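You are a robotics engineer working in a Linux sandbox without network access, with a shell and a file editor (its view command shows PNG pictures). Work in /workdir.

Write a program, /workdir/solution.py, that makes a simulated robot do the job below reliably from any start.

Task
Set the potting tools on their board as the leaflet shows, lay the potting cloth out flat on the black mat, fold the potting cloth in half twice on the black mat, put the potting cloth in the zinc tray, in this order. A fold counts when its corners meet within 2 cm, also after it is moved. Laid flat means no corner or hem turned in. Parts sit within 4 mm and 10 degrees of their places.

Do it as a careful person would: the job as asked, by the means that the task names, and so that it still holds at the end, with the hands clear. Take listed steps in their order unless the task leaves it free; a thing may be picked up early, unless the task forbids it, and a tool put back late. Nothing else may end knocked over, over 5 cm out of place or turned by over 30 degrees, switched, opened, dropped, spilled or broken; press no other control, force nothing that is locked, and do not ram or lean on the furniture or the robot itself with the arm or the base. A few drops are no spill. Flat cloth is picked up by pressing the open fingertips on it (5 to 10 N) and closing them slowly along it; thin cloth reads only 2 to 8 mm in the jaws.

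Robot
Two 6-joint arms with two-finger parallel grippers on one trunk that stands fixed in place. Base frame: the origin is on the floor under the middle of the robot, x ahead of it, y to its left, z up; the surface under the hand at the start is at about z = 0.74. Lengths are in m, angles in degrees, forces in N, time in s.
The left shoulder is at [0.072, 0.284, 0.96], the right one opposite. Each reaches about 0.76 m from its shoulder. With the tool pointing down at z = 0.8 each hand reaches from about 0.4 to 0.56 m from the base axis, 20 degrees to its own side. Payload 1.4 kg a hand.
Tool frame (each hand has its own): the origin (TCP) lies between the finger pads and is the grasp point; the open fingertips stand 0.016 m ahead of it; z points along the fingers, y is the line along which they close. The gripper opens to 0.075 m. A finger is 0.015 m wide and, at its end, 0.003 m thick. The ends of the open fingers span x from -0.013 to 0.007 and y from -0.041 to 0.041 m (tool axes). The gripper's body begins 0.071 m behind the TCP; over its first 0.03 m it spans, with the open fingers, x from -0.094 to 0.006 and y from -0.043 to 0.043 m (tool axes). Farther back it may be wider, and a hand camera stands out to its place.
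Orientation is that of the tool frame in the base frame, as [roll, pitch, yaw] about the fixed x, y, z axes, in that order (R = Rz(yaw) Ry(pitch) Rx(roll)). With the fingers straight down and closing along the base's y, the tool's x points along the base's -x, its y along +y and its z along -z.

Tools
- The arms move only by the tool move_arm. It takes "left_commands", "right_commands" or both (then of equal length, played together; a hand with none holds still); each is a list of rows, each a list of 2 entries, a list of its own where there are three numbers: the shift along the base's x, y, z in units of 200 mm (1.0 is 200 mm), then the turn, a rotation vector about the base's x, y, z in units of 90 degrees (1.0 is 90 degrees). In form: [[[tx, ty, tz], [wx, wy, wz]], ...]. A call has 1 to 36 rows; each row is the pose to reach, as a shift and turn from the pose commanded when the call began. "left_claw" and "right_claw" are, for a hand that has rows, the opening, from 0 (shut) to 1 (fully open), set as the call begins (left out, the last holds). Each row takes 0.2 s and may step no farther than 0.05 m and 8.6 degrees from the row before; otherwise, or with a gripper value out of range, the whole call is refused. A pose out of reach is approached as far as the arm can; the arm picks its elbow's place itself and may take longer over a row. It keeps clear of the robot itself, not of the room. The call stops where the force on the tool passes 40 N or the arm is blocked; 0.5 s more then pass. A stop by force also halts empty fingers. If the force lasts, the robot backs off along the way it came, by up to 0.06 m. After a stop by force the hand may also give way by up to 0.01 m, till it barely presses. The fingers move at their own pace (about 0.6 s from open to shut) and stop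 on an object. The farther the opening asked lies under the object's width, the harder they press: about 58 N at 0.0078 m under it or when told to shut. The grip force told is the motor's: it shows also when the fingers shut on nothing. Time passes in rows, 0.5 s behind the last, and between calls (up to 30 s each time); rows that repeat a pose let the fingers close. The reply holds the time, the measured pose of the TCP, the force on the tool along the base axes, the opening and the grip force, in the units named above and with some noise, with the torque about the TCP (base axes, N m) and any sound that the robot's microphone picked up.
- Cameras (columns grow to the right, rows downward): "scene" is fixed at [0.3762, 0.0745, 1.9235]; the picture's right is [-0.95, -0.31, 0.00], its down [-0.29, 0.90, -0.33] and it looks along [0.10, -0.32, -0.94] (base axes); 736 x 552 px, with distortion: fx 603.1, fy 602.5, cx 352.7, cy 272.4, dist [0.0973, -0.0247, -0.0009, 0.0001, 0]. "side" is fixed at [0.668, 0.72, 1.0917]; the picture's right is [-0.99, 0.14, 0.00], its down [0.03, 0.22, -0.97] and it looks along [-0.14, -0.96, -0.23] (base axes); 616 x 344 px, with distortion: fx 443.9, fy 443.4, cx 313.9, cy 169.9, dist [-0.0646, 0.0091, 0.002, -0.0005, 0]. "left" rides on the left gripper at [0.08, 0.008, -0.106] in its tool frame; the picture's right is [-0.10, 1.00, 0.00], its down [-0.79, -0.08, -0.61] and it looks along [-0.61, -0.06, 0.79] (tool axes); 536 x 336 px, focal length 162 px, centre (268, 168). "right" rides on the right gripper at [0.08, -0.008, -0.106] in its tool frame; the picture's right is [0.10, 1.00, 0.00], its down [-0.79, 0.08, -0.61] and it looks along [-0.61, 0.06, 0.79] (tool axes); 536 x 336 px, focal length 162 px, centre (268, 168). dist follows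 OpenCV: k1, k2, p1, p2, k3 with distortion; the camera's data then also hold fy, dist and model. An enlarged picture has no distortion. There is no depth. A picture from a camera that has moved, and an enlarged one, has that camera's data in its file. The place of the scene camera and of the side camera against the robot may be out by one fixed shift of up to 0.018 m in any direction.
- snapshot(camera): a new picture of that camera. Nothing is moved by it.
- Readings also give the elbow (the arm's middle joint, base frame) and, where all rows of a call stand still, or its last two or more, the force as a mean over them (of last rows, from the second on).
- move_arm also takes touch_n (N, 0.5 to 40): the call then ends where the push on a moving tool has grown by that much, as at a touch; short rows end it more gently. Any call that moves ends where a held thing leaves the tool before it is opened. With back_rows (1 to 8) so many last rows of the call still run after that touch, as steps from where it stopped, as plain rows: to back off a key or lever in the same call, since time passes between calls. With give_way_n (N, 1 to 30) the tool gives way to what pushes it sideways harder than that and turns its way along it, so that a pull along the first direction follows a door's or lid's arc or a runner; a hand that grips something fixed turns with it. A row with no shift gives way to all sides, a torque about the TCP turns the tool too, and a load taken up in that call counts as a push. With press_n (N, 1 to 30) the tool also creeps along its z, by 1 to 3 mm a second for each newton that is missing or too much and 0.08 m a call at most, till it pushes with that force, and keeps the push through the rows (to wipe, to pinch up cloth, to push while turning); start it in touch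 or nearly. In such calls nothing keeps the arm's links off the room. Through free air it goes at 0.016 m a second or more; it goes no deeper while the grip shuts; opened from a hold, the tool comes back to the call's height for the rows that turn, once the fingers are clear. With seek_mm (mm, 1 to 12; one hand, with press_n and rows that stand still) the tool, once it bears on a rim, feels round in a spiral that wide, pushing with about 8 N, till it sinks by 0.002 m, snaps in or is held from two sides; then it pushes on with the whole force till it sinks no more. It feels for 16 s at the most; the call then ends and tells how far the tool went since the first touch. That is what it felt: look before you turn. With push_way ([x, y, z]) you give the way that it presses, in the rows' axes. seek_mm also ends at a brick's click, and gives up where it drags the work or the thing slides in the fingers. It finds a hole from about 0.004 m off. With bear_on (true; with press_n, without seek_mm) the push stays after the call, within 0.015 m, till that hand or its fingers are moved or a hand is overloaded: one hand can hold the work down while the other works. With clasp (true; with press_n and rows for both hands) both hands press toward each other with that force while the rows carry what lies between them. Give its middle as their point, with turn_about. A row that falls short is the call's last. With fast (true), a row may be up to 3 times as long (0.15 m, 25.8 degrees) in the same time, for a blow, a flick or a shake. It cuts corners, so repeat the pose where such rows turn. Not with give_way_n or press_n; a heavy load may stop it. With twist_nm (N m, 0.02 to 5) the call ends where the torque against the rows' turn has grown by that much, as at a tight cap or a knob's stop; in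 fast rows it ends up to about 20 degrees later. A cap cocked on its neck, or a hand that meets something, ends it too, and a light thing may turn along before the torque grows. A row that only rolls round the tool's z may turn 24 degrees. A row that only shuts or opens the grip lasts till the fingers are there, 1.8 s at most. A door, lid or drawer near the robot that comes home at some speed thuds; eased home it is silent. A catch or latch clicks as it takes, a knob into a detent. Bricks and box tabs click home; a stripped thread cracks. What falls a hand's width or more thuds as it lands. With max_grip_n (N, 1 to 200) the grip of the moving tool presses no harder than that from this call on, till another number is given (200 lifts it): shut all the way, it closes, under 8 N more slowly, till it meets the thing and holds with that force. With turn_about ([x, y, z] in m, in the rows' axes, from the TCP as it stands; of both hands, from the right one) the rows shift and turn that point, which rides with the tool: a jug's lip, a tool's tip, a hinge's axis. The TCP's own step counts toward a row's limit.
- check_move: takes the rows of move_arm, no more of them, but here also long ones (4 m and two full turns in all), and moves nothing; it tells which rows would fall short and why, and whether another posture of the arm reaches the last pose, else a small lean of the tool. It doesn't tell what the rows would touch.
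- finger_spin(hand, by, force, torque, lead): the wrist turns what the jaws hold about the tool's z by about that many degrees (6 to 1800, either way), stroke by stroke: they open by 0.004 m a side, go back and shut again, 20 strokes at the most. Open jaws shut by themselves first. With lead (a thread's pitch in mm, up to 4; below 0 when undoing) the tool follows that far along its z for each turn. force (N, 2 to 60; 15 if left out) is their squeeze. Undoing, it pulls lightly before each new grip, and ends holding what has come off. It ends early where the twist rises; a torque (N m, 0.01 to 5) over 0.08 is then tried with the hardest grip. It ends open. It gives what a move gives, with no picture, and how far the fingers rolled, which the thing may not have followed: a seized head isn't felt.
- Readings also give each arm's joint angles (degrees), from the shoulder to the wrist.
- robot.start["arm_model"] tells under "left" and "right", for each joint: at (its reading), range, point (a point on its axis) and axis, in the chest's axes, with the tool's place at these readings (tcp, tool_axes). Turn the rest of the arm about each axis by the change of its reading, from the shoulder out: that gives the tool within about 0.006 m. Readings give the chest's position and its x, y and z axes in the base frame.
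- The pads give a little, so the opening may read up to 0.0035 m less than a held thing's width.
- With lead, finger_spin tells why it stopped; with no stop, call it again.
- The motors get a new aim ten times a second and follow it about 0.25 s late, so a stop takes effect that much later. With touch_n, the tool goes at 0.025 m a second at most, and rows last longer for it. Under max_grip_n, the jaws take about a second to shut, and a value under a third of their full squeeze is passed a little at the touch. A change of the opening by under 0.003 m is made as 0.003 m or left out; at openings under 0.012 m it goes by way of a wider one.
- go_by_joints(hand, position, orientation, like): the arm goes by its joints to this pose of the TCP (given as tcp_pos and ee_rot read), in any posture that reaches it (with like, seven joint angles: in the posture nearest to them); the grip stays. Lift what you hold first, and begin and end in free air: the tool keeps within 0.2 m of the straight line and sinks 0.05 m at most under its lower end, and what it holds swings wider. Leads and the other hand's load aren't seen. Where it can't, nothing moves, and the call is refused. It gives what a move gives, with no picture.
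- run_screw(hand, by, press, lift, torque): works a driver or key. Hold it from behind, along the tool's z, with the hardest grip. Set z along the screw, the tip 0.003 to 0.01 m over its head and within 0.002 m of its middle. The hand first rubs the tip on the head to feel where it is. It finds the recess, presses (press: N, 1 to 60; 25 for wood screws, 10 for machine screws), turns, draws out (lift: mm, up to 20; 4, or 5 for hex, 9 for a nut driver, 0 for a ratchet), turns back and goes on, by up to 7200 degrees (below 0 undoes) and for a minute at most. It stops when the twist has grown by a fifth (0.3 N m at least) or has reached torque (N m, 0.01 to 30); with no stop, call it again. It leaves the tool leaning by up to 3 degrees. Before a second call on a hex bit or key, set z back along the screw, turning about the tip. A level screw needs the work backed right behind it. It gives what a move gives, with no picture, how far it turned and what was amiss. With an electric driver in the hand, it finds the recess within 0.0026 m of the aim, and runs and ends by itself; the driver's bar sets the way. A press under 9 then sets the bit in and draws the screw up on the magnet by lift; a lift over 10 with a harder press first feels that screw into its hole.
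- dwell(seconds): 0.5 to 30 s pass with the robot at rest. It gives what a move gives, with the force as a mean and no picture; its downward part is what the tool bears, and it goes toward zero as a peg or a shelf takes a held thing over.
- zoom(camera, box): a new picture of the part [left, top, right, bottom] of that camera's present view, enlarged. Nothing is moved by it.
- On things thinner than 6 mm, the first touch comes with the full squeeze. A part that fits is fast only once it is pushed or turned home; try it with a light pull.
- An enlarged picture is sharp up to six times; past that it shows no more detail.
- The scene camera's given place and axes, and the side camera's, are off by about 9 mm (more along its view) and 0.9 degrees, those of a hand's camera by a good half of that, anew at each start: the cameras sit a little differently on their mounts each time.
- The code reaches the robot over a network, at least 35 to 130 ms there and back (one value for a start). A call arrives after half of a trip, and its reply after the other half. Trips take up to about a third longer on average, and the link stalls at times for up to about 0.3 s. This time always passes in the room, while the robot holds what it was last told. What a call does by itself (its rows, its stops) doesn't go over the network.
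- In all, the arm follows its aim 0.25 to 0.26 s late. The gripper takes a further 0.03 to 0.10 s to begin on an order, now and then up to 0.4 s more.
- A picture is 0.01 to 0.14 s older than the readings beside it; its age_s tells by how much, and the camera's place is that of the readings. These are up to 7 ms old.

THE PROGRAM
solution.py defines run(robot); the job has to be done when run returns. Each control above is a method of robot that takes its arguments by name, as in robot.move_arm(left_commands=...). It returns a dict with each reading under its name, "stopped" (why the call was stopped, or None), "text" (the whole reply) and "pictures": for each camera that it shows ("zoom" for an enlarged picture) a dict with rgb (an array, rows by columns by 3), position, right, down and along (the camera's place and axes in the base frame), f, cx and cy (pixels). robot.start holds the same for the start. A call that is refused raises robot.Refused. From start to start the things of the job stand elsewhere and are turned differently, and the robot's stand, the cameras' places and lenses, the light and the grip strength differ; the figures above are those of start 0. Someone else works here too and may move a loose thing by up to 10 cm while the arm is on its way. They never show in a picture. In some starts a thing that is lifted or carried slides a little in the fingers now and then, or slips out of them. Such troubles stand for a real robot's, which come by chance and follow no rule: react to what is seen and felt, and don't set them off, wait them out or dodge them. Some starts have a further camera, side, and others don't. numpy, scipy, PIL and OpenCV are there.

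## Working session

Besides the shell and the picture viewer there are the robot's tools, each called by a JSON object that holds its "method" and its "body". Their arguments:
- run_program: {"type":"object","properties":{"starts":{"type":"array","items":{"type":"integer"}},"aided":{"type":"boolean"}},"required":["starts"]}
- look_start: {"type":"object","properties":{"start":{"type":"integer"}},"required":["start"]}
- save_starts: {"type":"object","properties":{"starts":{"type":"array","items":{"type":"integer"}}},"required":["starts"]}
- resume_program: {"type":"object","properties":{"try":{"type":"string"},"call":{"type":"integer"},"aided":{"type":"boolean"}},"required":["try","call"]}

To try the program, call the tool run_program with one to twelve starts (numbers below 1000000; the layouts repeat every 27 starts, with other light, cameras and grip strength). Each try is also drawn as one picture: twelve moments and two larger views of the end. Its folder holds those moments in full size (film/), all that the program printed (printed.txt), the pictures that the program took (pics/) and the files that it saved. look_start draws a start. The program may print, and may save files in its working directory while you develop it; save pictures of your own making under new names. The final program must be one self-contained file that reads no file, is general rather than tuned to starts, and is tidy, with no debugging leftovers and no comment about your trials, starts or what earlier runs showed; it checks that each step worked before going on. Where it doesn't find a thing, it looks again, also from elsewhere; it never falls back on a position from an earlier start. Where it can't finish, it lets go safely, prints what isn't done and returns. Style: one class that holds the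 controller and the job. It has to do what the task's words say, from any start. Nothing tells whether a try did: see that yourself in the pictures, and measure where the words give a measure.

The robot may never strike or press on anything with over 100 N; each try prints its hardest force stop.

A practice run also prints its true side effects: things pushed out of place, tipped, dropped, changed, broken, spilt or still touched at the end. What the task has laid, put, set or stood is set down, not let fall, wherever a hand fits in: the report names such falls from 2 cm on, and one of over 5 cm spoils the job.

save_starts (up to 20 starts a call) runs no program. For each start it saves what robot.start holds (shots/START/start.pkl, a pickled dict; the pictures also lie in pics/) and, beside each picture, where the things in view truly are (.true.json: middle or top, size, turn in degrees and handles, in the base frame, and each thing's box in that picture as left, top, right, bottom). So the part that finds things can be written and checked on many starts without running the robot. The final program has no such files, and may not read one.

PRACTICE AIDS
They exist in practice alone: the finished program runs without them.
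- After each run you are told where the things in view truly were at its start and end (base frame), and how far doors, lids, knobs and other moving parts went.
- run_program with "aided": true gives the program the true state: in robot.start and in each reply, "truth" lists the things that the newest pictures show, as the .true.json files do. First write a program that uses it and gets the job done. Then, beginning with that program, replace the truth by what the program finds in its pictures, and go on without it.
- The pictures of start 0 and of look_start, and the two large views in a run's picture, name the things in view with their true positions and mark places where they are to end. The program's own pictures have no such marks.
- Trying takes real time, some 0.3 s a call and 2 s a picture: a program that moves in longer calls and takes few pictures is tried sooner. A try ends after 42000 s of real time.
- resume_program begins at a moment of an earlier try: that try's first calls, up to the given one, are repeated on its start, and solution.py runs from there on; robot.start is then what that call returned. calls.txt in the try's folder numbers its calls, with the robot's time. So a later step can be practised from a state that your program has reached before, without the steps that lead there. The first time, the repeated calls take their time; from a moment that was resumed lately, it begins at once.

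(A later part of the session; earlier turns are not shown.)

```bash
cd /workdir && sed -n 250,460p src/k_items.py
```

```text
        spots = lift_to(self.ground.origin + 0.01 * np.argwhere(self.ground.room[::3, ::3] > 0.035) * 3, MAT_Z + item.rest)
        spots = spots[np.max([np.linalg.norm(spots - SHOULDER[h], axis=1) for h in HANDS], 0) < 0.72]
        S = level_poses(spots, np.radians(np.arange(0, 360, 20)))
        room = map_value(self.ground, self.ground.room, placed(S, item.bulk[::3])).min(1, initial=1)
        return S[room > 0.015], 25 * np.maximum(0.06 - room[room > 0.015], 0)

    def easiest_grasps(self, hand, S, grasps, ends, costs):
        """For each of the poses, which grasp looks easiest between there and its end pose, and a rough cost of that."""
        best = np.argsort(costs)[:14]
        T = S[:, None] @ grasps[best]
        q, slack = self.angles_for(hand, T)
        slack = np.minimum(slack, self.angles_for(hand, pose(p=0.08 * UP) @ T)[1])
        swing = np.abs(q - self.angles_for(hand, ends[best] @ grasps[best])[0]) @ [0.5, 0.3, 0.3, 0.1, 0.3, 0.15]
        cost = costs[best] + swing + 5 * np.maximum(0.25 - slack, 0) + 50 * (slack < 0.03)
        return best[cost.argmin(1)], cost.min(1)

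    def plan_move(self, item, holder=None, grasp=None, relay_cost=2.0, turning=False):
        """The best next move of an item: into its seat, or to a place from where it can be brought there; or None.

        An item that has toppled or rolled over is set down so turned that it comes to rest nearer to the right way up;
        where no hand can raise it as it lies, it is first only turned."""
        P, seat, roll = self.poses[item.name], self.board @ item.seat, np.sign(self.rolls.get(item.name, 0))
        righting = shifted(rolled(-0.66 * roll), 0.002 * UP) if roll else None if stands(P) else NEARLY_RAISED
        righting = pose(TOPPLED, (item.width / 2 - item.rest) * UP) if turning else righting
        grasps = grasp[None] if holder else item.grasps if stands(P) else item.turning if turning else item.raising
        takes = {h: self.best_tilts(h, item, P, grasps) for h in HANDS} if holder is None else {holder: (np.zeros(1), P[None])}
        gives = {h: self.best_tilts(h, item, seat, item.grasps, 90) for h in HANDS}
        moves = []

        def least():
            return min([m.cost for m in moves] + [50])

        def consider(hand, k, target, cost, final):
            if cost < least():
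                way, more = self.plan_lift(hand, item, takes[hand][1][k], target, grasps[k])
                moves.append(NS(hand=hand, grasp=grasps[k], start=takes[hand][1][k], target=target, way=way, final=final, cost=cost + more))

        for hand, (cost, _) in takes.items() if righting is None else ():
            more, ends = gives[hand] if holder is None else self.best_tilts(hand, item, seat, grasps, 90)
            for k in np.argsort(cost + more)[:8]:
                consider(hand, k, ends[k], (cost + more)[k], True)
        S, ground = self.relay_places(item)
        tipped, ground = S if righting is None else S @ righting, ground + 6 * turning * np.abs(S[:, 0, 0] + 0.7)
        for first, second in [(a, b) for a in takes for b in HANDS if len(S) and takes[a][0].min() + gives[b][0].min() + relay_cost < least()]:
            i, a = self.easiest_grasps(first, tipped, grasps, *takes[first][::-1])
            k, b = self.easiest_grasps(second, S, item.grasps, *gives[second][::-1])
            order = np.argsort(a + b + ground)
            order = order[np.sort(np.unique(S[order, :2, 3].round(3), axis=0, return_index=True)[1])][:60]
            cost = (relay_cost + ground[order] + takes[first][0][i[order]] + gives[second][0][k[order]]
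                    + self.access_cost(first, item, tipped[order], grasps[i[order]]) + self.access_cost(second, item, S[order], item.grasps[k[order]]))
            for c, n in sorted(zip(cost, order))[:6]:
                if c < least():
                    consider(first, i[n], tipped[n], c + self.plan_lift(second, item, S[n], gives[second][1][k[n]], item.grasps[k[n]])[1], False)
        if least() >= 50 and not (stands(P) or turning):
            return self.plan_move(item, holder, grasp, relay_cost, True)
        return min((m for m in moves if m.cost < 50), key=lambda m: m.cost, default=None)

    # ------------------------------------------------------------ moving a tool

    def holds(self, hand, item):
        return abs(self.gap(hand) - item.width + 0.003) < 0.008

    def lose_item(self, hand, item, T):
        """Opens the hand and draws it back from a tool pose; how the item lies is no longer known."""
        P = self.poses[item.name]
        self.poses[item.name] = flat_pose(*P[:2, 3], float(self.floor_under(P[:3, 3])) + item.rest, heading(P[:, 0]))
        if not item.upright:
            self.rolls[item.name] = 0
        self.work_jaws([hand], item.opening)
        self.follow({hand: [T @ STAND_OFF, self.hover_over(hand, T)]}, 0.03, still=0)

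    def feel_floor(self, hand, item, T):
        """Touches the ground beside a flat item; gives the tool pose put right in height, or None if a finger stands on something."""
        P = self.poses[item.name]
        clear = item.rest - GRIP_DEPTH if self.floor_under(P[:3, 3]) < P[2, 3] - 0.006 else 0.0005
        for depth in (clear + 0.007, clear + 0.014):
            self.follow({hand: [shifted(T, -depth * UP)]}, 0.006, free=False)
            sunk = T[2, 3] - self.where(hand)[2, 3]
            if sunk < depth - 0.003:
                break
        log('   floor %.1f of %.1f' % (sunk * 1e3, depth * 1e3), self.reading[hand + '_ft_force'])  # DEV
        return shifted(T, (clear - sunk) * UP) if sunk > clear - 0.008 else None

    def pick_item(self, item, move):
        """Looks at an item from close by and grips it; gives the tool's pose in the item's frame, or None."""
        hand, tilt = move.hand, inverse(self.poses[item.name]) @ move.start
        T = move.start @ move.grasp
        self.travel(hand, self.hover_over(hand, T), item.opening, still=0)
        for _ in range(3):
            self.follow({hand: [T @ STAND_OFF]}, 0.03, still=3)
            P, cam = self.look_at_item(hand, item, self.poses[item.name])
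            if P is None or self.access_cost(hand, item, (P @ tilt)[None], move.grasp[None])[0] > 50:
                self.follow({hand: [self.hover_over(hand, T)]}, 0.03, still=0)
                if P is None:
                    self.decoys.append((item.name, self.poses.pop(item.name)))
                else:
                    self.poses[item.name] = P
                return None
            change, self.poses[item.name] = pose_change(self.poses[item.name], P), P
            T = P @ tilt @ move.grasp
            if norm(change[0]) < 0.012 and norm(change[1]) < 0.1:
                break
        self.check_roll(hand, item, P, cam)
        self.handled.add(item.name)
        near = T @ pose(p=-(0.035 if item.upright else 0.02) * UP)
        stopped = self.follow({hand: [near]}, 0.02)
        self.settle(hand, near, 0.0015, 2)
        goal = None if stopped else T if item.upright else self.feel_floor(hand, item, T)
        if goal is not None and not self.follow({hand: [goal]}, 0.01):
            self.settle(hand, goal, 0.002 if item.upright else 0.0012, 2)
            reached = self.where(hand)
            self.work_jaws([hand], 0, 2, max_grip_n=item.force)
            log('   grip', hand, self.gap(hand), np.round(pose_change(goal, reached) @ T[:3, :3] * [[1e3], [57.3]], 1).tolist())  # DEV
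            if self.holds(hand, item):
                return move.grasp @ pose(p=(inverse(goal) @ reached)[:3, 3] * [1, 0, 1])
        self.lose_item(hand, item, T)
        return None

    def lower_item(self, hand, item, T):
        """Lowers the held item until it rests; tells whether it came down as far as this tool pose."""
        above = shifted(T, (0.018 if item.upright else 0.012) * UP)
        self.follow({hand: [above]}, 0.015)
        if self.holds(hand, item):
            self.settle(hand, above, 0.0012, 5)
        if self.holds(hand, item):
            self.follow({hand: [shifted(T, -0.005 * UP)]}, 0.007, free=False, still=2)
        log('   down', np.round(pose_change(T, self.where(hand)) * [[1e3], [57.3]], 1).tolist(), self.reading[hand + '_ft_force'])  # DEV
        left = self.where(hand)[:3, 3] - T[:3, 3]
        if item.upright:
            return left[2] + 0.5 * max(norm(left[:2]) - 0.002, 0) < 0.0055
        return left[2] < 0.0025 or (left[2] < 0.007 and norm(left[:2]) < 0.0025)

    def deliver(self, item, move, grasp):
        """Carries the held item where the move takes it and sets it down; gives the move made, or None if the item is lost on the way."""
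        hand, ways = move.hand, [(move.way[:1], 0.015, 1), (move.way[1:], 0.04, 4)]
        for attempt in range(9):
            for way, step, still in ways:
                if self.holds(hand, item):
                    self.follow({hand: way}, step, still=still)
            if not self.holds(hand, item):
                break
            grasp, target = self.look_in_hand(hand, item, grasp), move.target
            seat = self.look_at_seat(hand, item) if move.final else self.board @ item.seat
            if seat is not None or attempt == 8:
                target = target if seat is None else seat @ inverse(self.board @ item.seat) @ target
                if (self.lower_item(hand, item, target @ grasp) or not move.final or attempt == 8) and self.holds(hand, item):
                    self.release(hand, item, target, target @ grasp, move.final)
                    return move
            ways = [([shifted(target @ grasp, 0.025 * UP)], 0.015, 3)]
            if seat is None or attempt % 3 == 2:
                self.poses[item.name] = self.where(hand) @ inverse(grasp)
                self.track_furniture(self.picture("scene"))
                move = self.plan_move(item, hand, grasp) or NS(**{**vars(move), "way": move.way[-1:]})
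                ways.append((move.way, 0.03, 4))
        log('   LOST', self.gap(hand))  # DEV
        self.poses[item.name] = self.where(hand) @ inverse(grasp)
        self.lose_item(hand, item, self.where(hand))
        return None

    def release(self, hand, item, target, T, final):
        """Lets the item slide home between the loosened fingers, then opens them and draws them back."""
        if self.rolls.get(item.name):
            T = shifted(T, 0.009 * UP - 0.008 * np.sign(T[2, 1]) * unit(T[:3, 1] * [1, 1, 0]))
            self.follow({hand: [T]}, 0.005, claws={hand: 0.045}, free=False)
        else:
            for gap in (item.width + 0.001, item.opening)[item.upright:]:
                self.work_jaws([hand], gap)
        self.poses[item.name] = flat_pose(*target[:3, 3], heading(target[:, 0])) if stands(target) else target
        self.follow({hand: [T @ pose(p=-0.02 * UP)]}, 0.01, still=0)
        self.follow({hand: [T @ STAND_OFF]}, 0.025, still=3 * final)
        if final and self.sits_well(hand, item):
            self.seated.add(item.name)
        elif item.name in self.rolls and not final:
            self.rolls[item.name] = 0
        self.follow({hand: [self.hover_over(hand, T)]}, 0.03, still=0)

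    def bring_item(self, item):
        """Brings an item into its seat, by way of places on the table where no one grasp serves from end to end."""
        for relays in range(6):
            move = self.plan_move(item, relay_cost=2.0 + 2 * relays) if item.name in self.poses else None
            log('MOVE', item.name, move and dev_move(move), 't %.0f' % self.reading['clock'])  # DEV
            if move is None:
                break
            self.park([OTHER[move.hand]])
            roll, grasp = self.rolls.get(item.name), self.pick_item(item, move)
            if grasp is not None and (roll or item.name in self.rolls):
                self.poses[item.name] = self.where(move.hand) @ inverse(grasp)
                move = self.plan_move(item, move.hand, grasp) or move
            move = None if grasp is None else self.deliver(item, move, grasp)
            if move is None or move.final:
                break
        log('=====', item.name, item.name in self.seated, dev_seat(self, item))  # DEV

    def set_tools(self):
        """Seats the items in the order of the leaflet's steps; tells whether the last look finds all of them at their seats."""
        tries = {item.name: 0 for item in KIT}
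        while True:
            self.review([item for item in KIT if tries[item.name] < 7])
            waiting = [item for item in KIT if item.name not in self.seated and tries[item.name] < 7]
            if not waiting:
                return all(item.name in self.poses and norm((self.poses[item.name] - self.board @ item.seat)[:3, 3]) < 0.007 for item in KIT)
            item = min(waiting, key=lambda item: (item.step + 2 * max(tries[item.name] - 4, 0), tries[item.name]))
            tries[item.name] += 1
            if item.name not in self.poses and tries[item.name] % 3 == 0:
                self.look_around(item)
            self.bring_item(item)
```

```bash
cd /workdir && grep -a -B14 -A3 "CRASH" runs/078_start59/dev.txt | cut -c1-190 | head -24; grep -n -A32 "^def match_item" src/f_items.py | cut -c1-200;  grep -n -A22 "^def spot_item" src/f_items.py | cut -c1-200
```

```text
   seek yellow rake 0.75 True err [ 9 13 -1] 1 tilt 0
   seek red spade 0.77 True err [ 7 11 -1] 1 tilt 0
   seek white fork 0.65 True err [ 9 13 -1] -3 tilt 0
   shove left [20. 35.  0.] cost 0.3 lean 23 share 0.98 284
   haul left [25. 46.  0.] miss 2.7 [-0.3 -0.3  0.3 -0.2  2.8 -0.8] [-0.1, -3.5, -1.8]
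   board share 0.98 [23.5 40.6]
   board share 0.98 [-0. -0.]
   tray moved [-2.5  0. ]
MOVE air blower right relay cost 3.3 lean 33 h 0.824 to [ 0.27 -0.21] t 112
   look right 0.93 0.80 [ 1.5 -0.9  1.4] err [10  6  1] -1 tilt 0
   grip right 0.0424 [[-1.1, -0.1, 0.3], [0.1, -0.0, 0.3]]
   in hand 0.69 0.57 [[1.1, 0.3, -0.2], [-0.0, -3.0, -0.0]] err [7 6 1] -1 tilt 0
   down [[-1.2, -0.1, -2.0], [0.1, 0.2, 0.2]] [-0.9, -1.8, 7.7]
MOVE air blower left seat cost 0.6 lean -14 h 0.827 to [0.47 0.57] t 144
CRASH ine 2107, in bring_item
    roll, grasp = self.rolls.get(item.name), self.pick_item(item, move)
                                             ~~~~~~~~~~~~~~^^^^^^^^^^^^
  File "solution.py", line 2013, in pick_item
181:def match_item(cam, item, poses, steps, axes=np.eye(3), doubt=lambda poses: 0.0):
182-    """The pose where an item's outline shows best, less the doubt about it, sought in a lattice with these steps and refined."""
183-    steps, scores, best = np.array(steps), np.zeros(len(poses)), []
184-    kinds = np.unique(poses[:, :3, :3].round(1).reshape(-1, 9), axis=0, return_inverse=True)[1].ravel()
185-    for kind in range(kinds.max() + 1):
186-        alike = poses[kinds == kind]
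187-        scores[kinds == kind] = outline_scores(cam, silhouette(cam, alike[len(alike) // 2], item, 0.007), alike, 0.6 * steps[3])
188-    scores -= doubt(poses)
189-    while len(best) < 8 and scores.max() > -9:
190-        best.append(poses[scores.argmax()])
191-        scores[np.linalg.norm(poses[:, :3, 3] - best[-1][:3, 3], axis=1) < steps[3] * (0.5 + 0.5 * len(best))] = -9
192-    for steps in (steps / 2, steps / 4):
193-        trials = np.array([poses_round(T, axes, steps, steps) for T in best])
194-        scores = np.array([outline_scores(cam, silhouette(cam, T, item, 0.004), t, max(0.001, 0.7 * steps[3])) - doubt(t)
195-                           for T, t in zip(best, trials)])
196-        best = trials[np.arange(len(best)), scores.argmax(1)]
197-    return best[scores.max(1).argmax()]
198-
199-
200-def fit_item(cam, item, T, spread, axes=np.eye(3), start=None):
201-    """Fits an item's pose to a picture; the spread is of its turn and shift from T along the axes. Quality runs from 0 to 1."""
202-    def moved(v):
203-        return nudged(T, np.r_[axes @ v[:3], axes @ v[3:]])
204-
205-    def views(v):
206-        return [(cam, moved(v), lambda: silhouette(cam, moved(v), item), None)]
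207-
208-    scale = 0.001 * cam.f[0] / apply(inverse(cam.T), T[:3, 3])[2]
209-    start = None if start is None else (pose_change(T, start)[::-1] @ axes).ravel()
210-    fit = fit_outlines(views, spread, [math.ceil(r * scale) for r in (1.6, 1, 0.6)], start, max(0.8, 0.4 * scale))
211-    fit.pose = moved(fit.v)
212-    fit.quality = (fit.share + outline_scores(cam, silhouette(cam, fit.pose, item), fit.pose[None], 0.0015)[0]) / 2
213-    return fit
216:def spot_item(cam, item, T, spread, axes=np.eye(3)):
217-    """Seeks and fits an item round a pose; the spread is of its turn and shift along the axes."""
218-    def doubt(poses):
219-        turns = Rotation.from_matrix(poses[:, :3, :3] @ T[:3, :3].T).as_rotvec()
220-        return 0.02 * ((np.hstack([turns @ axes, (poses[:, :3, 3] - T[:3, 3]) @ axes]) / spread) ** 2).sum(1)
221-
222-    spread, steps = np.array(spread), np.repeat([0.09, 0.003], 3)
223-    steps[spread < 0.4 * steps] = 0
224-    found = match_item(cam, item, poses_round(T, axes, 2.7 * spread, steps), steps, axes, doubt)
225-    return max((fit_item(cam, item, T, spread, axes, start) for start in (found, T)), key=lambda f: f.quality - doubt(f.pose[None])[0])
226-
227-
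228-def rolled(angle):
229-    return pose(turn([angle, 0, 0]))
230-
231-
232-def roll_scores(cam, item, T):
233-    """How sharply the outline of a tool's blade shows for each of the ways in which the tool may lie."""
234-    scores = []
235-    for P in (T @ rolled(k * math.pi / 4) for k in item.eighths):
236-        edges, poses = silhouette(cam, P, item.blade, 0.001), poses_round(P, T[:3, :3], [0, 0, 0.02, 0.002, 0, 0], [0, 0, 0.004, 0.001, 0, 0])
237-        inner, outer = (sample(cam.image, project(cam, placed(poses, np.vstack([e.points + depth * e.normals for e in edges]))))
238-                        for depth in (-0.0004, 0.0004))
```

```bash
cd /workdir && wc -l src/*.py && cat src/k_items.py
```

```text
   211 src/a_geom.py
   256 src/b_vision.py
   107 src/c_body.py
    92 src/d_space.py
   223 src/e_cloth_vision.py
   320 src/f_items.py
   291 src/g_arms.py
   179 src/h_plan.py
   455 src/k_items.py
   194 src/m_room.py
   509 src/p_cloth.py
   330 src/q_fold.py
    36 src/r_job.py
  3203 total

    # ------------------------------------------------------------ finding the potting tools

    def floor_under(self, points):
        inside = [distance_to(solid(T, (*half, 1.0)), points) < 0 for T, half in ((self.board, BOARD_HALF), (self.tray, TRAY_HALF))]
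        return np.select(inside, [BOARD_Z, TRAY_Z], MAT_Z - 0.001)

    def hidden_by_items(self, cam, board):
        mask = cam.covered.astype(np.uint8)
        for item in KIT:
            for part in item.parts if item.name in self.poses else ():
                paint_hull(mask, cam, apply(board @ item.seat if item.name in self.seated else self.poses[item.name], part.points))
        return cv2.dilate(mask, np.ones((5, 5), np.uint8))

    def fit_board(self, cam, board, spread=(1e-5, 1e-5, 0.03, 0.01, 0.01, 1e-5), reaches=(6, 3, 2), about=np.eye(4)):
        """Fits the board's pose to a picture; the spread is of its turn and shift about a place on it."""
        hidden = self.hidden_by_items(cam, board)

        def moved(v):
            return nudged(board @ about, v) @ inverse(about)

        fit = fit_outlines(lambda v: [(cam, moved(v), lambda: board_edges(cam, moved(v)), hidden)], spread, reaches, tolerance=1.3)
        fit.pose = moved(fit.v)
        return fit

    def track_furniture(self, cam, ours=False):
        """Follows the board and the tray in a scene picture; where someone else has put them is their place from then on."""
        before, fit = {"board": self.board, "tray": self.tray}, self.fit_board(cam, self.board)
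        if ours or fit.share < 0.75:
            board = find_board(cam, [colour for colour in TAGS if any(name.startswith(colour) for name in self.seated)])[0]
            fit = fit if board is None else max(fit, self.fit_board(cam, board), key=lambda f: f.good * f.share)
        log('   board share %.2f' % fit.share, np.round((fit.pose - self.board)[:2, 3] * 1e3, 1))  # DEV
        self.board = fit.pose
        self.poses.update({item.name: self.board @ item.seat for item in KIT if item.name in self.seated})
        self.tray = find_tray(cam, self.tray)[0]
        if norm(self.tray - before["tray"]) > 0.003: log('   tray moved', np.round((self.tray - before["tray"])[:2, 3] * 1e3, 1))  # DEV
        for name, T in before.items():
            shift = (getattr(self, name) - T)[:3, 3]
            self.homes[name] = shifted(self.homes.get(name, T), shift * (norm(shift) > 0.035 and not ours))

    def map_ground(self, cam):
        """Maps how far each place round the mat lies from anything but bare mat or table, and boxes the heaped cloth."""
        grid = box_grid(self.mat[:2, 3], (0.6, 0.6), 0.01, MAT_Z)
        pixels = project(cam, grid).reshape(121, 121, 2)
        on_mat = (distance_to(solid(self.mat, (*MAT_HALF + 0.01, 1.0)), grid) < 0).reshape(121, 121)
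        bare = np.maximum(sample(likeness(cam, "mat"), pixels) * on_mat, sample(likeness(cam, "table"), pixels)) > 0.4
        bare = ndimage.binary_closing(bare) & ((self.floor_under(grid) < MAT_Z) & (apply(inverse(self.table_frame()), grid)[:, 0] < 0.27)).reshape(121, 121)
        self.ground = NS(origin=grid[0, :2], room=ndimage.distance_transform_edt(bare) * 0.01)
        view, self.heap = self.look_at_cloth(), []
        if view is not None:
            middle, size, angle = cv2.minAreaRect(view.outline.astype(np.float32))
            self.heap = [solid(flat_pose(*middle, MAT_Z, math.radians(angle)), (*np.maximum(np.array(size) / 2 - inset, 0), height), 0.04)
                         for inset, height in ((0.04, 0.04), (0.07, 0.075))]

    def search_area(self, middle, camera):
        """An enlarged picture round a place, without the look-alikes on leaflet and tags, and the places in it."""
        places = box_grid(middle, (0.2, 0.2), 0.004)
        places[:, 2] = self.floor_under(places)
        cam = self.zoom_on(camera, box_corners([*middle, TABLE_Z + 0.06], [0.21, 0.21, 0.06]))
        mask, leaflet = cam.covered.astype(np.uint8), self.furniture()["leaflet"][0]
        paint_hull(mask, cam, apply(leaflet.T, box_corners([0, 0, 0], leaflet.half * [0.3, 0.9, 0.8])))
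        for y in TAGS.values():
            paint_hull(mask, cam, apply(self.board, box_corners([TAG_X, y, 0], [*TAG_HALF + 0.002, 0])))
        rim = np.min([distance_to(s, places) for s in self.furniture()["tray"]], 0)
        return cover(cam, mask), places[(np.abs(apply(inverse(self.table_frame()), places)[:, 0] - 0.1) < 0.35) & (rim > 0.013)]

    def locate(self, item, areas, camera="scene"):
        """Seeks an item where it last was, else all over the table; areas holds the pictures taken so far."""
        def area(middle):
            key = tuple(middle[:2].round(3))
            areas[key] = areas.get(key) or self.search_area(middle[:2], camera)
            return areas[key]

        seen = item.name in self.poses and stands(self.poses[item.name])
        known = self.poses.pop(item.name, pose(self.poses.get("squeeze bottle", self.tray)[:3, :3], self.tray[:3, 3]))
        first = {TRAY_Z: self.tray, BOARD_Z: self.board}.get(float(self.floor_under(known[:3, 3])), known)[:3, 3]
        best = seek_item(area(first)[0], item, box_grid(known[:2, 3], (0.008, 0.008), 0.004, known[2, 3] - item.rest), known) if seen else None
        if best and (best.quality < .6 or norm((best.pose - known)[:3, 3]) > .004): log('   stay', item.name, '%.2f' % best.quality, np.round((best.pose - known)[:3, 3] * 1e3), round(math.degrees(wrap(heading(best.pose[:, 0]) - heading(known[:, 0])))), dev_miss(self, item, best.pose))  # DEV
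        if best is None or best.quality < (0.3 if item.name in self.seated else 1.0 if item.name in self.handled else 0.47):
            tiles = apply(self.table_frame(), box_grid((0.1, 0), (0.15, 0.72), 0.33))
            pixels, size = self.pixels_of(camera, tiles)
            tiles = tiles[(np.abs(pixels / size - 0.5) < 0.65).all(1)]
            taken = [s for name, parts in self.item_solids().items() for s in parts if name in areas["found"] | self.seated]
            taken += [solid(P, (0, 0, 1), 0.02) for name, P in self.decoys if name == item.name]
            for middle in [first, *sorted(tiles, key=lambda p: norm(p - known[:3, 3]))]:
                cam, places = area(middle)
                places = places[np.min([distance_to(s, places) for s in taken] + [np.ones(len(places))], 0) > 0.006]
                best = better(best, seek_item(cam, item, places, known))
                if item.upright and item.name in self.handled:
                    best = better(best, seek_item(cam, item, places, known, toppled=True))
                log('   seek', item.name, best and '%.2f %s' % (best.quality, stands(best.pose)), dev_miss(self, item, best and best.pose)); dev_area(self, cam, item, places, best)  # DEV
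                if best and best.quality > 0.56:
                    break
            if best is None or best.quality < 0.42:
                self.decoys = [d for d in self.decoys if d[0] != item.name]
                return
        self.poses[item.name] = best.pose
        areas["found"].add(item.name)

    def look_around(self, item):
        """Seeks an item that the scene camera does not show with the cameras of the hands."""
        for hand in self.lookouts():
            self.locate(item, {"found": set(self.poses)}, hand)
            if item.name in self.poses:
                break
        self.park()

    def review(self, items=KIT):
        """Looks over the whole table: board, tray, free ground, and which items are in their seats."""
        self.park()
        cam = self.picture("scene")
        self.track_furniture(cam)
        areas = {"found": set()}
        for item in sorted(items, key=lambda item: {"grey": 0, "pale": 2}.get(item.parts[0].colour, 1)):
            self.locate(item, areas)
            shift, twist = pose_change(self.board @ item.seat, self.poses.get(item.name, self.tray))
            if norm(shift) < (0.007 if item.name in self.seated else 0.003) and norm(twist) < 0.14 and item.name not in self.rolls:
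                self.seated.add(item.name)
                self.poses[item.name] = self.board @ item.seat
            else:
                self.seated.discard(item.name)
        self.map_ground(cam)

    def look_at_item(self, hand, item, P):
        """An item's pose as a hand's camera sees it near where it is expected, or None; and the picture."""
        for reach in (0.005, 0.014):
            cam = self.zoom_on(hand, apply(P, item.bulk)[:, None] + box_corners([0, 0, 0], 3 * reach + 0.003))
            fit = spot_item(cam, item, P, [0.004, 0.004, 0.002 if item.upright and stands(P) else 9 * reach, reach, reach, 0.002])
            log('   look', hand, '%.2f %.2f' % (fit.quality, fit.share), np.round((fit.pose - P)[:3, 3] * 1e3, 1), dev_miss(self, item, fit.pose)); dev_pic(self, 'look', cam, item, fit.pose)  # DEV
            if fit.quality > (0.45 if item.parts[0].colour == "pale" else 0.34):
                return nudged(P, fit.v * [0, 0, 1, 1, 1, 1]), cam
        return None, cam

    def check_roll(self, hand, item, P, cam):
        """Notes by how many eighths the tool in a picture lies rolled over; in doubt the hand looks from both sides as well."""
        if item.upright or not item.blade.parts or item.name not in self.handled:
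            return self.rolls.pop(item.name, None)
        scores, here = roll_scores(cam, item, P), self.where(hand)
        if self.rolls.pop(item.name, None) is not None or scores[1:7].max() > 0.97 * scores[0]:
            views = np.array([P @ rolled(angle) @ inverse(P) @ here for angle in (0.55, -0.55)])
            for T in views[self.pose_quality(hand, views, item.opening)[1] > 0.01]:
                self.follow({hand: [T]}, 0.03, still=3)
                seen, cam = self.look_at_item(hand, item, P)
                scores += 0.0 if seen is None else roll_scores(cam, item, seen)
                self.follow({hand: [here]}, 0.03, still=0)
            if scores.max() > 1.18 * scores[0]:
                self.rolls[item.name] = item.eighths[scores.argmax()]
            log('   roll', self.rolls.get(item.name), np.round(scores * 100), dev_miss(self, item, P))  # DEV
        return None

    def look_in_hand(self, hand, item, grasp):
        """The tool's pose in the frame of the item that it holds, which may have slid in the fingers."""
        T = self.where(hand)
        P, closing = T @ inverse(grasp), unit(T[:3, 1] * [1, 1, 0])
        cam = develop(self.zoom_on(hand, apply(P, item.bulk)[:, None] + box_corners([0, 0, 0], 0.014)), self.gains[hand])
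        axes = np.array([np.cross(closing, UP), closing, UP]).T
        fit = spot_item(cam, squashed(item, grasp[:3, 1], self.gap(hand)), P, [0.005, 0.07, 0.008, 0.003, 0.0007, 0.005], axes)
        log('   in hand %.2f %.2f' % (fit.quality, fit.share), np.round(pose_change(P, fit.pose) @ axes * [[1e3], [57.3]], 1).tolist(), dev_miss(self, item, fit.pose)); dev_pic(self, 'held', cam, item, fit.pose)  # DEV
        self.poses[item.name] = fit.pose if fit.quality > 0.36 else P
        return inverse(self.poses[item.name]) @ T

    def look_at_seat(self, hand, item):
        """The pose of an item's seat as a hand's camera sees it, or None if the board is not where it was."""
        cam = self.picture(hand)
        fit = self.fit_board(cam, self.board, [0.008, 0.008, 0.015, 0.005, 0.005, 0.003], (10, 6, 3, 2), item.seat)
        log('   seat %.2f %d' % (fit.share, fit.good), np.round(fit.v * np.repeat([57.3, 1e3], 3), 1), 'sd', np.round(np.sqrt(np.diag(fit.covariance))[3:] * 1e3, 1)); dev_pic(self, 'board', cam, item, fit.pose)  # DEV
        return fit.pose @ item.seat if fit.share > 0.45 else None

    def sits_well(self, hand, item):
        """Whether a hand's camera shows an item in its seat."""
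        seat = self.look_at_seat(hand, item)
        if seat is None:
            return False
        cam = self.zoom_on(hand, apply(seat, item.bulk)[:, None] + box_corners([0, 0, 0], 0.015))
        fit = spot_item(cam, item, seat, [0.02, 0.02, 0.002 if item.upright else 0.03, 0.004, 0.004, 0.0015])
        miss = pose_change(seat, fit.pose)
        log('   sits %.2f %.2f' % (fit.quality, fit.share), np.round(miss @ seat[:3, :3] * [[1e3], [57.3]], 1).tolist(), dev_seat(self, item)); dev_pic(self, 'sits', cam, item, fit.pose)  # DEV
        if item.upright and fit.quality > 0.36:
            self.handled.discard(item.name)
        if fit.quality < 0.36 or norm(miss[0, :2]) > 0.005 or miss[0, 2] > 0.004 or norm(miss[1]) > 0.12:
            return False
        self.check_roll(hand, item, fit.pose, cam)
        return item.name not in self.rolls

    # ------------------------------------------------------------ planning a tool's way

    def eased(self, hand, T, most=0.42):
        """Tool poses that lean outward, about the TCP, as little as brings them well within reach."""
        out = T[:, :3, 3] - SHOULDER[hand]
        axes = np.cross(out, UP) / np.linalg.norm(out[:, :2], axis=1, keepdims=True)
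        options = np.tile(T, (5, 1, 1, 1))
        for option, lean in zip(options, np.linspace(0, most, 5)):
            option[:, :3, :3] = Rotation.from_rotvec(lean * axes).as_matrix() @ T[:, :3, :3]
        ease = np.minimum(self.angles_for(hand, options)[1], 0.2) - 0.02 * np.arange(5)[:, None]
        return options[ease.argmax(0), np.arange(len(T))]

    def hover_over(self, hand, T):
        """Where a hand waits before it goes down to tool poses."""
        return self.eased(hand, (pose(p=0.05 * UP) @ T @ STAND_OFF).reshape(-1, 4, 4)).reshape(T.shape)

    def access_cost(self, hand, item, places, grasps):
        """What it costs a hand to come to an item and to leave it, for item poses that stand on one level."""
        T, floor = places @ grasps, self.floor_under(places[0, :3, 3])
        lifted = self.eased(hand, pose(p=0.04 * UP) @ T, item.sway)
        stations = np.concatenate([T, T @ blend(np.eye(4), STAND_OFF, 0.5), T @ STAND_OFF, self.hover_over(hand, T), lifted])
        slack, room = self.pose_quality(hand, stations, item.opening, (item.name, "table", OTHER[hand], "board" * int(floor == BOARD_Z)))
        body = hand_balls(item.opening)
        body = body[body[:, 2] < -0.025]
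        slack, room = slack.reshape(5, -1).min(0), room.reshape(5, -1).min(0)
        room = np.minimum(room, (placed(T, body[:, :3])[..., 2] - body[:, 3]).min(1) - floor - 0.004)
        reach = np.linalg.norm(T[:, :2, 3] - SHOULDER[hand][:2], axis=1)
        return ((1.5 if item.upright else 5) * (1 + T[:, 2, 2]) + 4 * np.maximum(reach - 0.5, 0) + 5 * np.maximum(0.25 - slack, 0)
                + 100 * np.maximum(0.02 - room, 0) + 50 * ((slack < 0.03) | (room < 0.001)))
< truncated lines 229-237 >
... one pose to over another, round or over what stands between; and their cost."""
        out = np.array([A, B])[:, :2, 3] - SHOULDER[hand][:2]
        bearing, radius = np.arctan2(out[:, 1], out[:, 0]), np.linalg.norm(out, axis=1)
        spin = np.diff(bearing + wrap(np.array([heading((P @ grasp)[:, 1]) for P in (A, B)]) - math.pi / 2 - bearing))[0]
        s = np.pad(np.linspace(0, 1, 2 + int(max(norm(out[1] - out[0]) / 0.035, abs(spin) / 0.2))), 3, "edge")
        turns = np.array([pose(turn(spin * x * UP)) @ blend(A, pose(turn(-spin * UP)) @ B, x) for x in s])

        def tools(steps, detours):
            P, at = turns[steps], np.interp(s[steps], (0, 1), bearing)
            xy = SHOULDER[hand][:2] + ((np.interp(s[steps], (0, 1), radius) + detours[:, 0]) * [np.cos(at), np.sin(at)]).T
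            P[:, :3, 3] = lift_to(xy, LIFT_Z + item.rest + detours[:, 1])
            return self.eased(hand, P @ grasp, item.sway), np.linalg.norm(xy[:, None] - SHOULDER[hand][:2] - out, axis=2).min(1)

        for detours in (DETOURS[:1], DETOURS):
            T, from_end = tools(np.repeat(np.arange(len(s)), len(detours)), np.tile(detours, (len(s), 1)))
            slack, room = self.pose_quality(hand, T, item.width, (item.name, OTHER[hand]), balls_at(apply(inverse(grasp), item.bulk), 0.002))
            wanted = np.minimum(0.004 + 0.3 * from_end, 0.018)
            costs = (np.maximum(0.15 - slack, 0) + 60 * np.maximum(wanted - room, 0) + 50 * (room < 0.4 * wanted)).reshape(len(s), -1)
            if costs.sum() < 0.1:
                break
        route, cost = cheapest_route(costs + detours[:, 1], detours)
        chosen = ndimage.gaussian_filter1d(detours[route], 0.6, axis=0)
        chosen[[0, -1]] = 0
        moves = np.r_[True, (np.abs(np.diff(np.column_stack([s, chosen]), axis=0)) > 1e-3).any(1)]
        return list(tools(np.nonzero(moves)[0], chosen[moves])[0]), cost

    def relay_places(self, item):
        """Poses in which an item can be set down on free ground, and their costs."""
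        spots = lift_to(self.ground.origin + 0.01 * np.argwhere(self.ground.room[::3, ::3] > 0.035) * 3, MAT_Z + item.rest)
        spots = spots[np.max([np.linalg.norm(spots - SHOULDER[h], axis=1) for h in HANDS], 0) < 0.72]
        S = level_poses(spots, np.radians(np.arange(0, 360, 20)))
        room = map_value(self.ground, self.ground.room, placed(S, item.bulk[::3])).min(1, initial=1)
        return S[room > 0.015], 25 * np.maximum(0.06 - room[room > 0.015], 0)

    def easiest_grasps(self, hand, S, grasps, ends, costs):
        """For each of the poses, which grasp looks easiest between there and its end pose, and a rough cost of that."""
        best = np.argsort(costs)[:14]
        T = S[:, None] @ grasps[best]
        q, slack = self.angles_for(hand, T)
        slack = np.minimum(slack, self.angles_for(hand, pose(p=0.08 * UP) @ T)[1])
        swing = np.abs(q - self.angles_for(hand, ends[best] @ grasps[best])[0]) @ [0.5, 0.3, 0.3, 0.1, 0.3, 0.15]
        cost = costs[best] + swing + 5 * np.maximum(0.25 - slack, 0) + 50 * (slack < 0.03)
        return best[cost.argmin(1)], cost.min(1)

    def plan_move(self, item, holder=None, grasp=None, relay_cost=2.0, turning=False):
        """The best next move of an item: into its seat, or to a place from where it can be brought there; or None.

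        An item that has toppled or rolled over is set down so turned that it comes to rest nearer to the right way up;
        where no hand can raise it as it lies, it is first only turned."""
        P, seat, roll = self.poses[item.name], self.board @ item.seat, np.sign(self.rolls.get(item.name, 0))
        righting = shifted(rolled(-0.66 * roll), 0.002 * UP) if roll else None if stands(P) else NEARLY_RAISED
        righting = pose(TOPPLED, (item.width / 2 - item.rest) * UP) if turning else righting
        grasps = grasp[None] if holder else item.grasps if stands(P) else item.turning if turning else item.raising
        takes = {h: self.best_tilts(h, item, P, grasps) for h in HANDS} if holder is None else {holder: (np.zeros(1), P[None])}
        gives = {h: self.best_tilts(h, item, seat, item.grasps, 90) for h in HANDS}
        moves = []

        def least():
            return min([m.cost for m in moves] + [50])

        def consider(hand, k, target, cost, final):
            if cost < least():
                way, more = self.plan_lift(hand, item, takes[hand][1][k], target, grasps[k])
                moves.append(NS(hand=hand, grasp=grasps[k], start=takes[hand][1][k], target=target, way=way, final=final, cost=cost + more))

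        for hand, (cost, _) in takes.items() if righting is None else ():
            more, ends = gives[hand] if holder is None else self.best_tilts(hand, item, seat, grasps, 90)
            for k in np.argsort(cost + more)[:8]:
                consider(hand, k, ends[k], (cost + more)[k], True)
        S, ground = self.relay_places(item)
        tipped, ground = S if righting is None else S @ righting, ground + 6 * turning * np.abs(S[:, 0, 0] + 0.7)
        for first, second in [(a, b) for a in takes for b in HANDS if len(S) and takes[a][0].min() + gives[b][0].min() + relay_cost < least()]:
            i, a = self.easiest_grasps(first, tipped, grasps, *takes[first][::-1])
            k, b = self.easiest_grasps(second, S, item.grasps, *gives[second][::-1])
            order = np.argsort(a + b + ground)
            order = order[np.sort(np.unique(S[order, :2, 3].round(3), axis=0, return_index=True)[1])][:60]
            cost = (relay_cost + ground[order] + takes[first][0][i[order]] + gives[second][0][k[order]]
                    + self.access_cost(first, item, tipped[order], grasps[i[order]]) + self.access_cost(second, item, S[order], item.grasps[k[order]]))
            for c, n in sorted(zip(cost, order))[:6]:
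                if c < least():
                    consider(first, i[n], tipped[n], c + self.plan_lift(second, item, S[n], gives[second][1][k[n]], item.grasps[k[n]])[1], False)
        if least() >= 50 and not (stands(P) or turning):
            return self.plan_move(item, holder, grasp, relay_cost, True)
        return min((m for m in moves if m.cost < 50), key=lambda m: m.cost, default=None)

    # ------------------------------------------------------------ moving a tool

    def holds(self, hand, item):
        return abs(self.gap(hand) - item.width + 0.003) < 0.008

    def lose_item(self, hand, item, T):
        """Opens the hand and draws it back from a tool pose; how the item lies is no longer known."""
        P = self.poses[item.name]
        self.poses[item.name] = flat_pose(*P[:2, 3], float(self.floor_under(P[:3, 3])) + item.rest, heading(P[:, 0]))
        if not item.upright:
            self.rolls[item.name] = 0
        self.work_jaws([hand], item.opening)
        self.follow({hand: [T @ STAND_OFF, self.hover_over(hand, T)]}, 0.03, still=0)

    def feel_floor(self, hand, item, T):
        """Touches the ground beside a flat item; gives the tool pose put right in height, or None if a finger stands on something."""
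        P = self.poses[item.name]
        clear = item.rest - GRIP_DEPTH if self.floor_under(P[:3, 3]) < P[2, 3] - 0.006 else 0.0005
        for depth in (clear + 0.007, clear + 0.014):
            self.follow({hand: [shifted(T, -depth * UP)]}, 0.006, free=False)
            sunk = T[2, 3] - self.where(hand)[2, 3]
            if sunk < depth - 0.003:
                break
        log('   floor %.1f of %.1f' % (sunk * 1e3, depth * 1e3), self.reading[hand + '_ft_force'])  # DEV
        return shifted(T, (clear - sunk) * UP) if sunk > clear - 0.008 else None

    def pick_item(self, item, move):
        """Looks at an item from close by and grips it; gives the tool's pose in the item's frame, or None."""
        hand, tilt = move.hand, inverse(self.poses[item.name]) @ move.start
        T = move.start @ move.grasp
        self.travel(hand, self.hover_over(hand, T), item.opening, still=0)
        for _ in range(3):
            self.follow({hand: [T @ STAND_OFF]}, 0.03, still=3)
            P, cam = self.look_at_item(hand, item, self.poses[item.name])
            if P is None or self.access_cost(hand, item, (P @ tilt)[None], move.grasp[None])[0] > 50:
                self.follow({hand: [self.hover_over(hand, T)]}, 0.03, still=0)
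                if P is None:
                    self.decoys.append((item.name, self.poses.pop(item.name)))
                else:
                    self.poses[item.name] = P
                return None
            change, self.poses[item.name] = pose_change(self.poses[item.name], P), P
            T = P @ tilt @ move.grasp
            if norm(change[0]) < 0.012 and norm(change[1]) < 0.1:
                break
        self.check_roll(hand, item, P, cam)
        self.handled.add(item.name)
        near = T @ pose(p=-(0.035 if item.upright else 0.02) * UP)
        stopped = self.follow({hand: [near]}, 0.02)
        self.settle(hand, near, 0.0015, 2)
        goal = None if stopped else T if item.upright else self.feel_floor(hand, item, T)
        if goal is not None and not self.follow({hand: [goal]}, 0.01):
            self.settle(hand, goal, 0.002 if item.upright else 0.0012, 2)
            reached = self.where(hand)
            self.work_jaws([hand], 0, 2, max_grip_n=item.force)
            log('   grip', hand, self.gap(hand), np.round(pose_change(goal, reached) @ T[:3, :3] * [[1e3], [57.3]], 1).tolist())  # DEV
            if self.holds(hand, item):
                return move.grasp @ pose(p=(inverse(goal) @ reached)[:3, 3] * [1, 0, 1])
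        self.lose_item(hand, item, T)
        return None

    def lower_item(self, hand, item, T):
        """Lowers the held item until it rests; tells whether it came down as far as this tool pose."""
        above = shifted(T, (0.018 if item.upright else 0.012) * UP)
        self.follow({hand: [above]}, 0.015)
        if self.holds(hand, item):
            self.settle(hand, above, 0.0012, 5)
        if self.holds(hand, item):
            self.follow({hand: [shifted(T, -0.005 * UP)]}, 0.007, free=False, still=2)
        log('   down', np.round(pose_change(T, self.where(hand)) * [[1e3], [57.3]], 1).tolist(), self.reading[hand + '_ft_force'])  # DEV
        left = self.where(hand)[:3, 3] - T[:3, 3]
        if item.upright:
            return left[2] + 0.5 * max(norm(left[:2]) - 0.002, 0) < 0.0055
        return left[2] < 0.0025 or (left[2] < 0.007 and norm(left[:2]) < 0.0025)

    def deliver(self, item, move, grasp):
        """Carries the held item where the move takes it and sets it down; gives the move made, or None if the item is lost on the way."""
        hand, ways = move.hand, [(move.way[:1], 0.015, 1), (move.way[1:], 0.04, 4)]
        for attempt in range(9):
            for way, step, still in ways:
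                if self.holds(hand, item):
                    self.follow({hand: way}, step, still=still)
            if not self.holds(hand, item):
                break
            grasp, target = self.look_in_hand(hand, item, grasp), move.target
            seat = self.look_at_seat(hand, item) if move.final else self.board @ item.seat
            if seat is not None or attempt == 8:
                target = target if seat is None else seat @ inverse(self.board @ item.seat) @ target
                if (self.lower_item(hand, item, target @ grasp) or not move.final or attempt == 8) and self.holds(hand, item):
                    self.release(hand, item, target, target @ grasp, move.final)
                    return move
            ways = [([shifted(target @ grasp, 0.025 * UP)], 0.015, 3)]
            if seat is None or attempt % 3 == 2:
                self.poses[item.name] = self.where(hand) @ inverse(grasp)
                self.track_furniture(self.picture("scene"))
                move = self.plan_move(item, hand, grasp) or NS(**{**vars(move), "way": move.way[-1:]})
                ways.append((move.way, 0.03, 4))
        log('   LOST', self.gap(hand))  # DEV
        self.poses[item.name] = self.where(hand) @ inverse(grasp)
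        self.lose_item(hand, item, self.where(hand))
        return None

    def release(self, hand, item, target, T, final):
        """Lets the item slide home between the loosened fingers, then opens them and draws them back."""
        if self.rolls.get(item.name):
            T = shifted(T, 0.009 * UP - 0.008 * np.sign(T[2, 1]) * unit(T[:3, 1] * [1, 1, 0]))
            self.follow({hand: [T]}, 0.005, claws={hand: 0.045}, free=False)
        else:
            for gap in (item.width + 0.001, item.opening)[item.upright:]:
                self.work_jaws([hand], gap)
        self.poses[item.name] = flat_pose(*target[:3, 3], heading(target[:, 0])) if stands(target) else target
        self.follow({hand: [T @ pose(p=-0.02 * UP)]}, 0.01, still=0)
        self.follow({hand: [T @ STAND_OFF]}, 0.025, still=3 * final)
        if final and self.sits_well(hand, item):
            self.seated.add(item.name)
        elif item.name in self.rolls and not final:
            self.rolls[item.name] = 0
        self.follow({hand: [self.hover_over(hand, T)]}, 0.03, still=0)

    def bring_item(self, item):
        """Brings an item into its seat, by way of places on the table where no one grasp serves from end to end."""
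        for relays in range(6):
            move = self.plan_move(item, relay_cost=2.0 + 2 * relays) if item.name in self.poses else None
            log('MOVE', item.name, move and dev_move(move), 't %.0f' % self.reading['clock'])  # DEV
            if move is None:
                break
            self.park([OTHER[move.hand]])
            roll, grasp = self.rolls.get(item.name), self.pick_item(item, move)
            if grasp is not None and (roll or item.name in self.rolls):
                self.poses[item.name] = self.where(move.hand) @ inverse(grasp)
                move = self.plan_move(item, move.hand, grasp) or move
            move = None if grasp is None else self.deliver(item, move, grasp)
            if move is None or move.final:
                break
        log('=====', item.name, item.name in self.seated, dev_seat(self, item))  # DEV

    def set_tools(self):
        """Seats the items in the order of the leaflet's steps; tells whether the last look finds all of them at their seats."""
        tries = {item.name: 0 for item in KIT}
        while True:
            self.review([item for item in KIT if tries[item.name] < 7])
            waiting = [item for item in KIT if item.name not in self.seated and tries[item.name] < 7]
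            if not waiting:
                return all(item.name in self.poses and norm((self.poses[item.name] - self.board @ item.seat)[:3, 3]) < 0.007 for item in KIT)
            item = min(waiting, key=lambda item: (item.step + 2 * max(tries[item.name] - 4, 0), tries[item.name]))
            tries[item.name] += 1
            if item.name not in self.poses and tries[item.name] % 3 == 0:
                self.look_around(item)
            self.bring_item(item)
```

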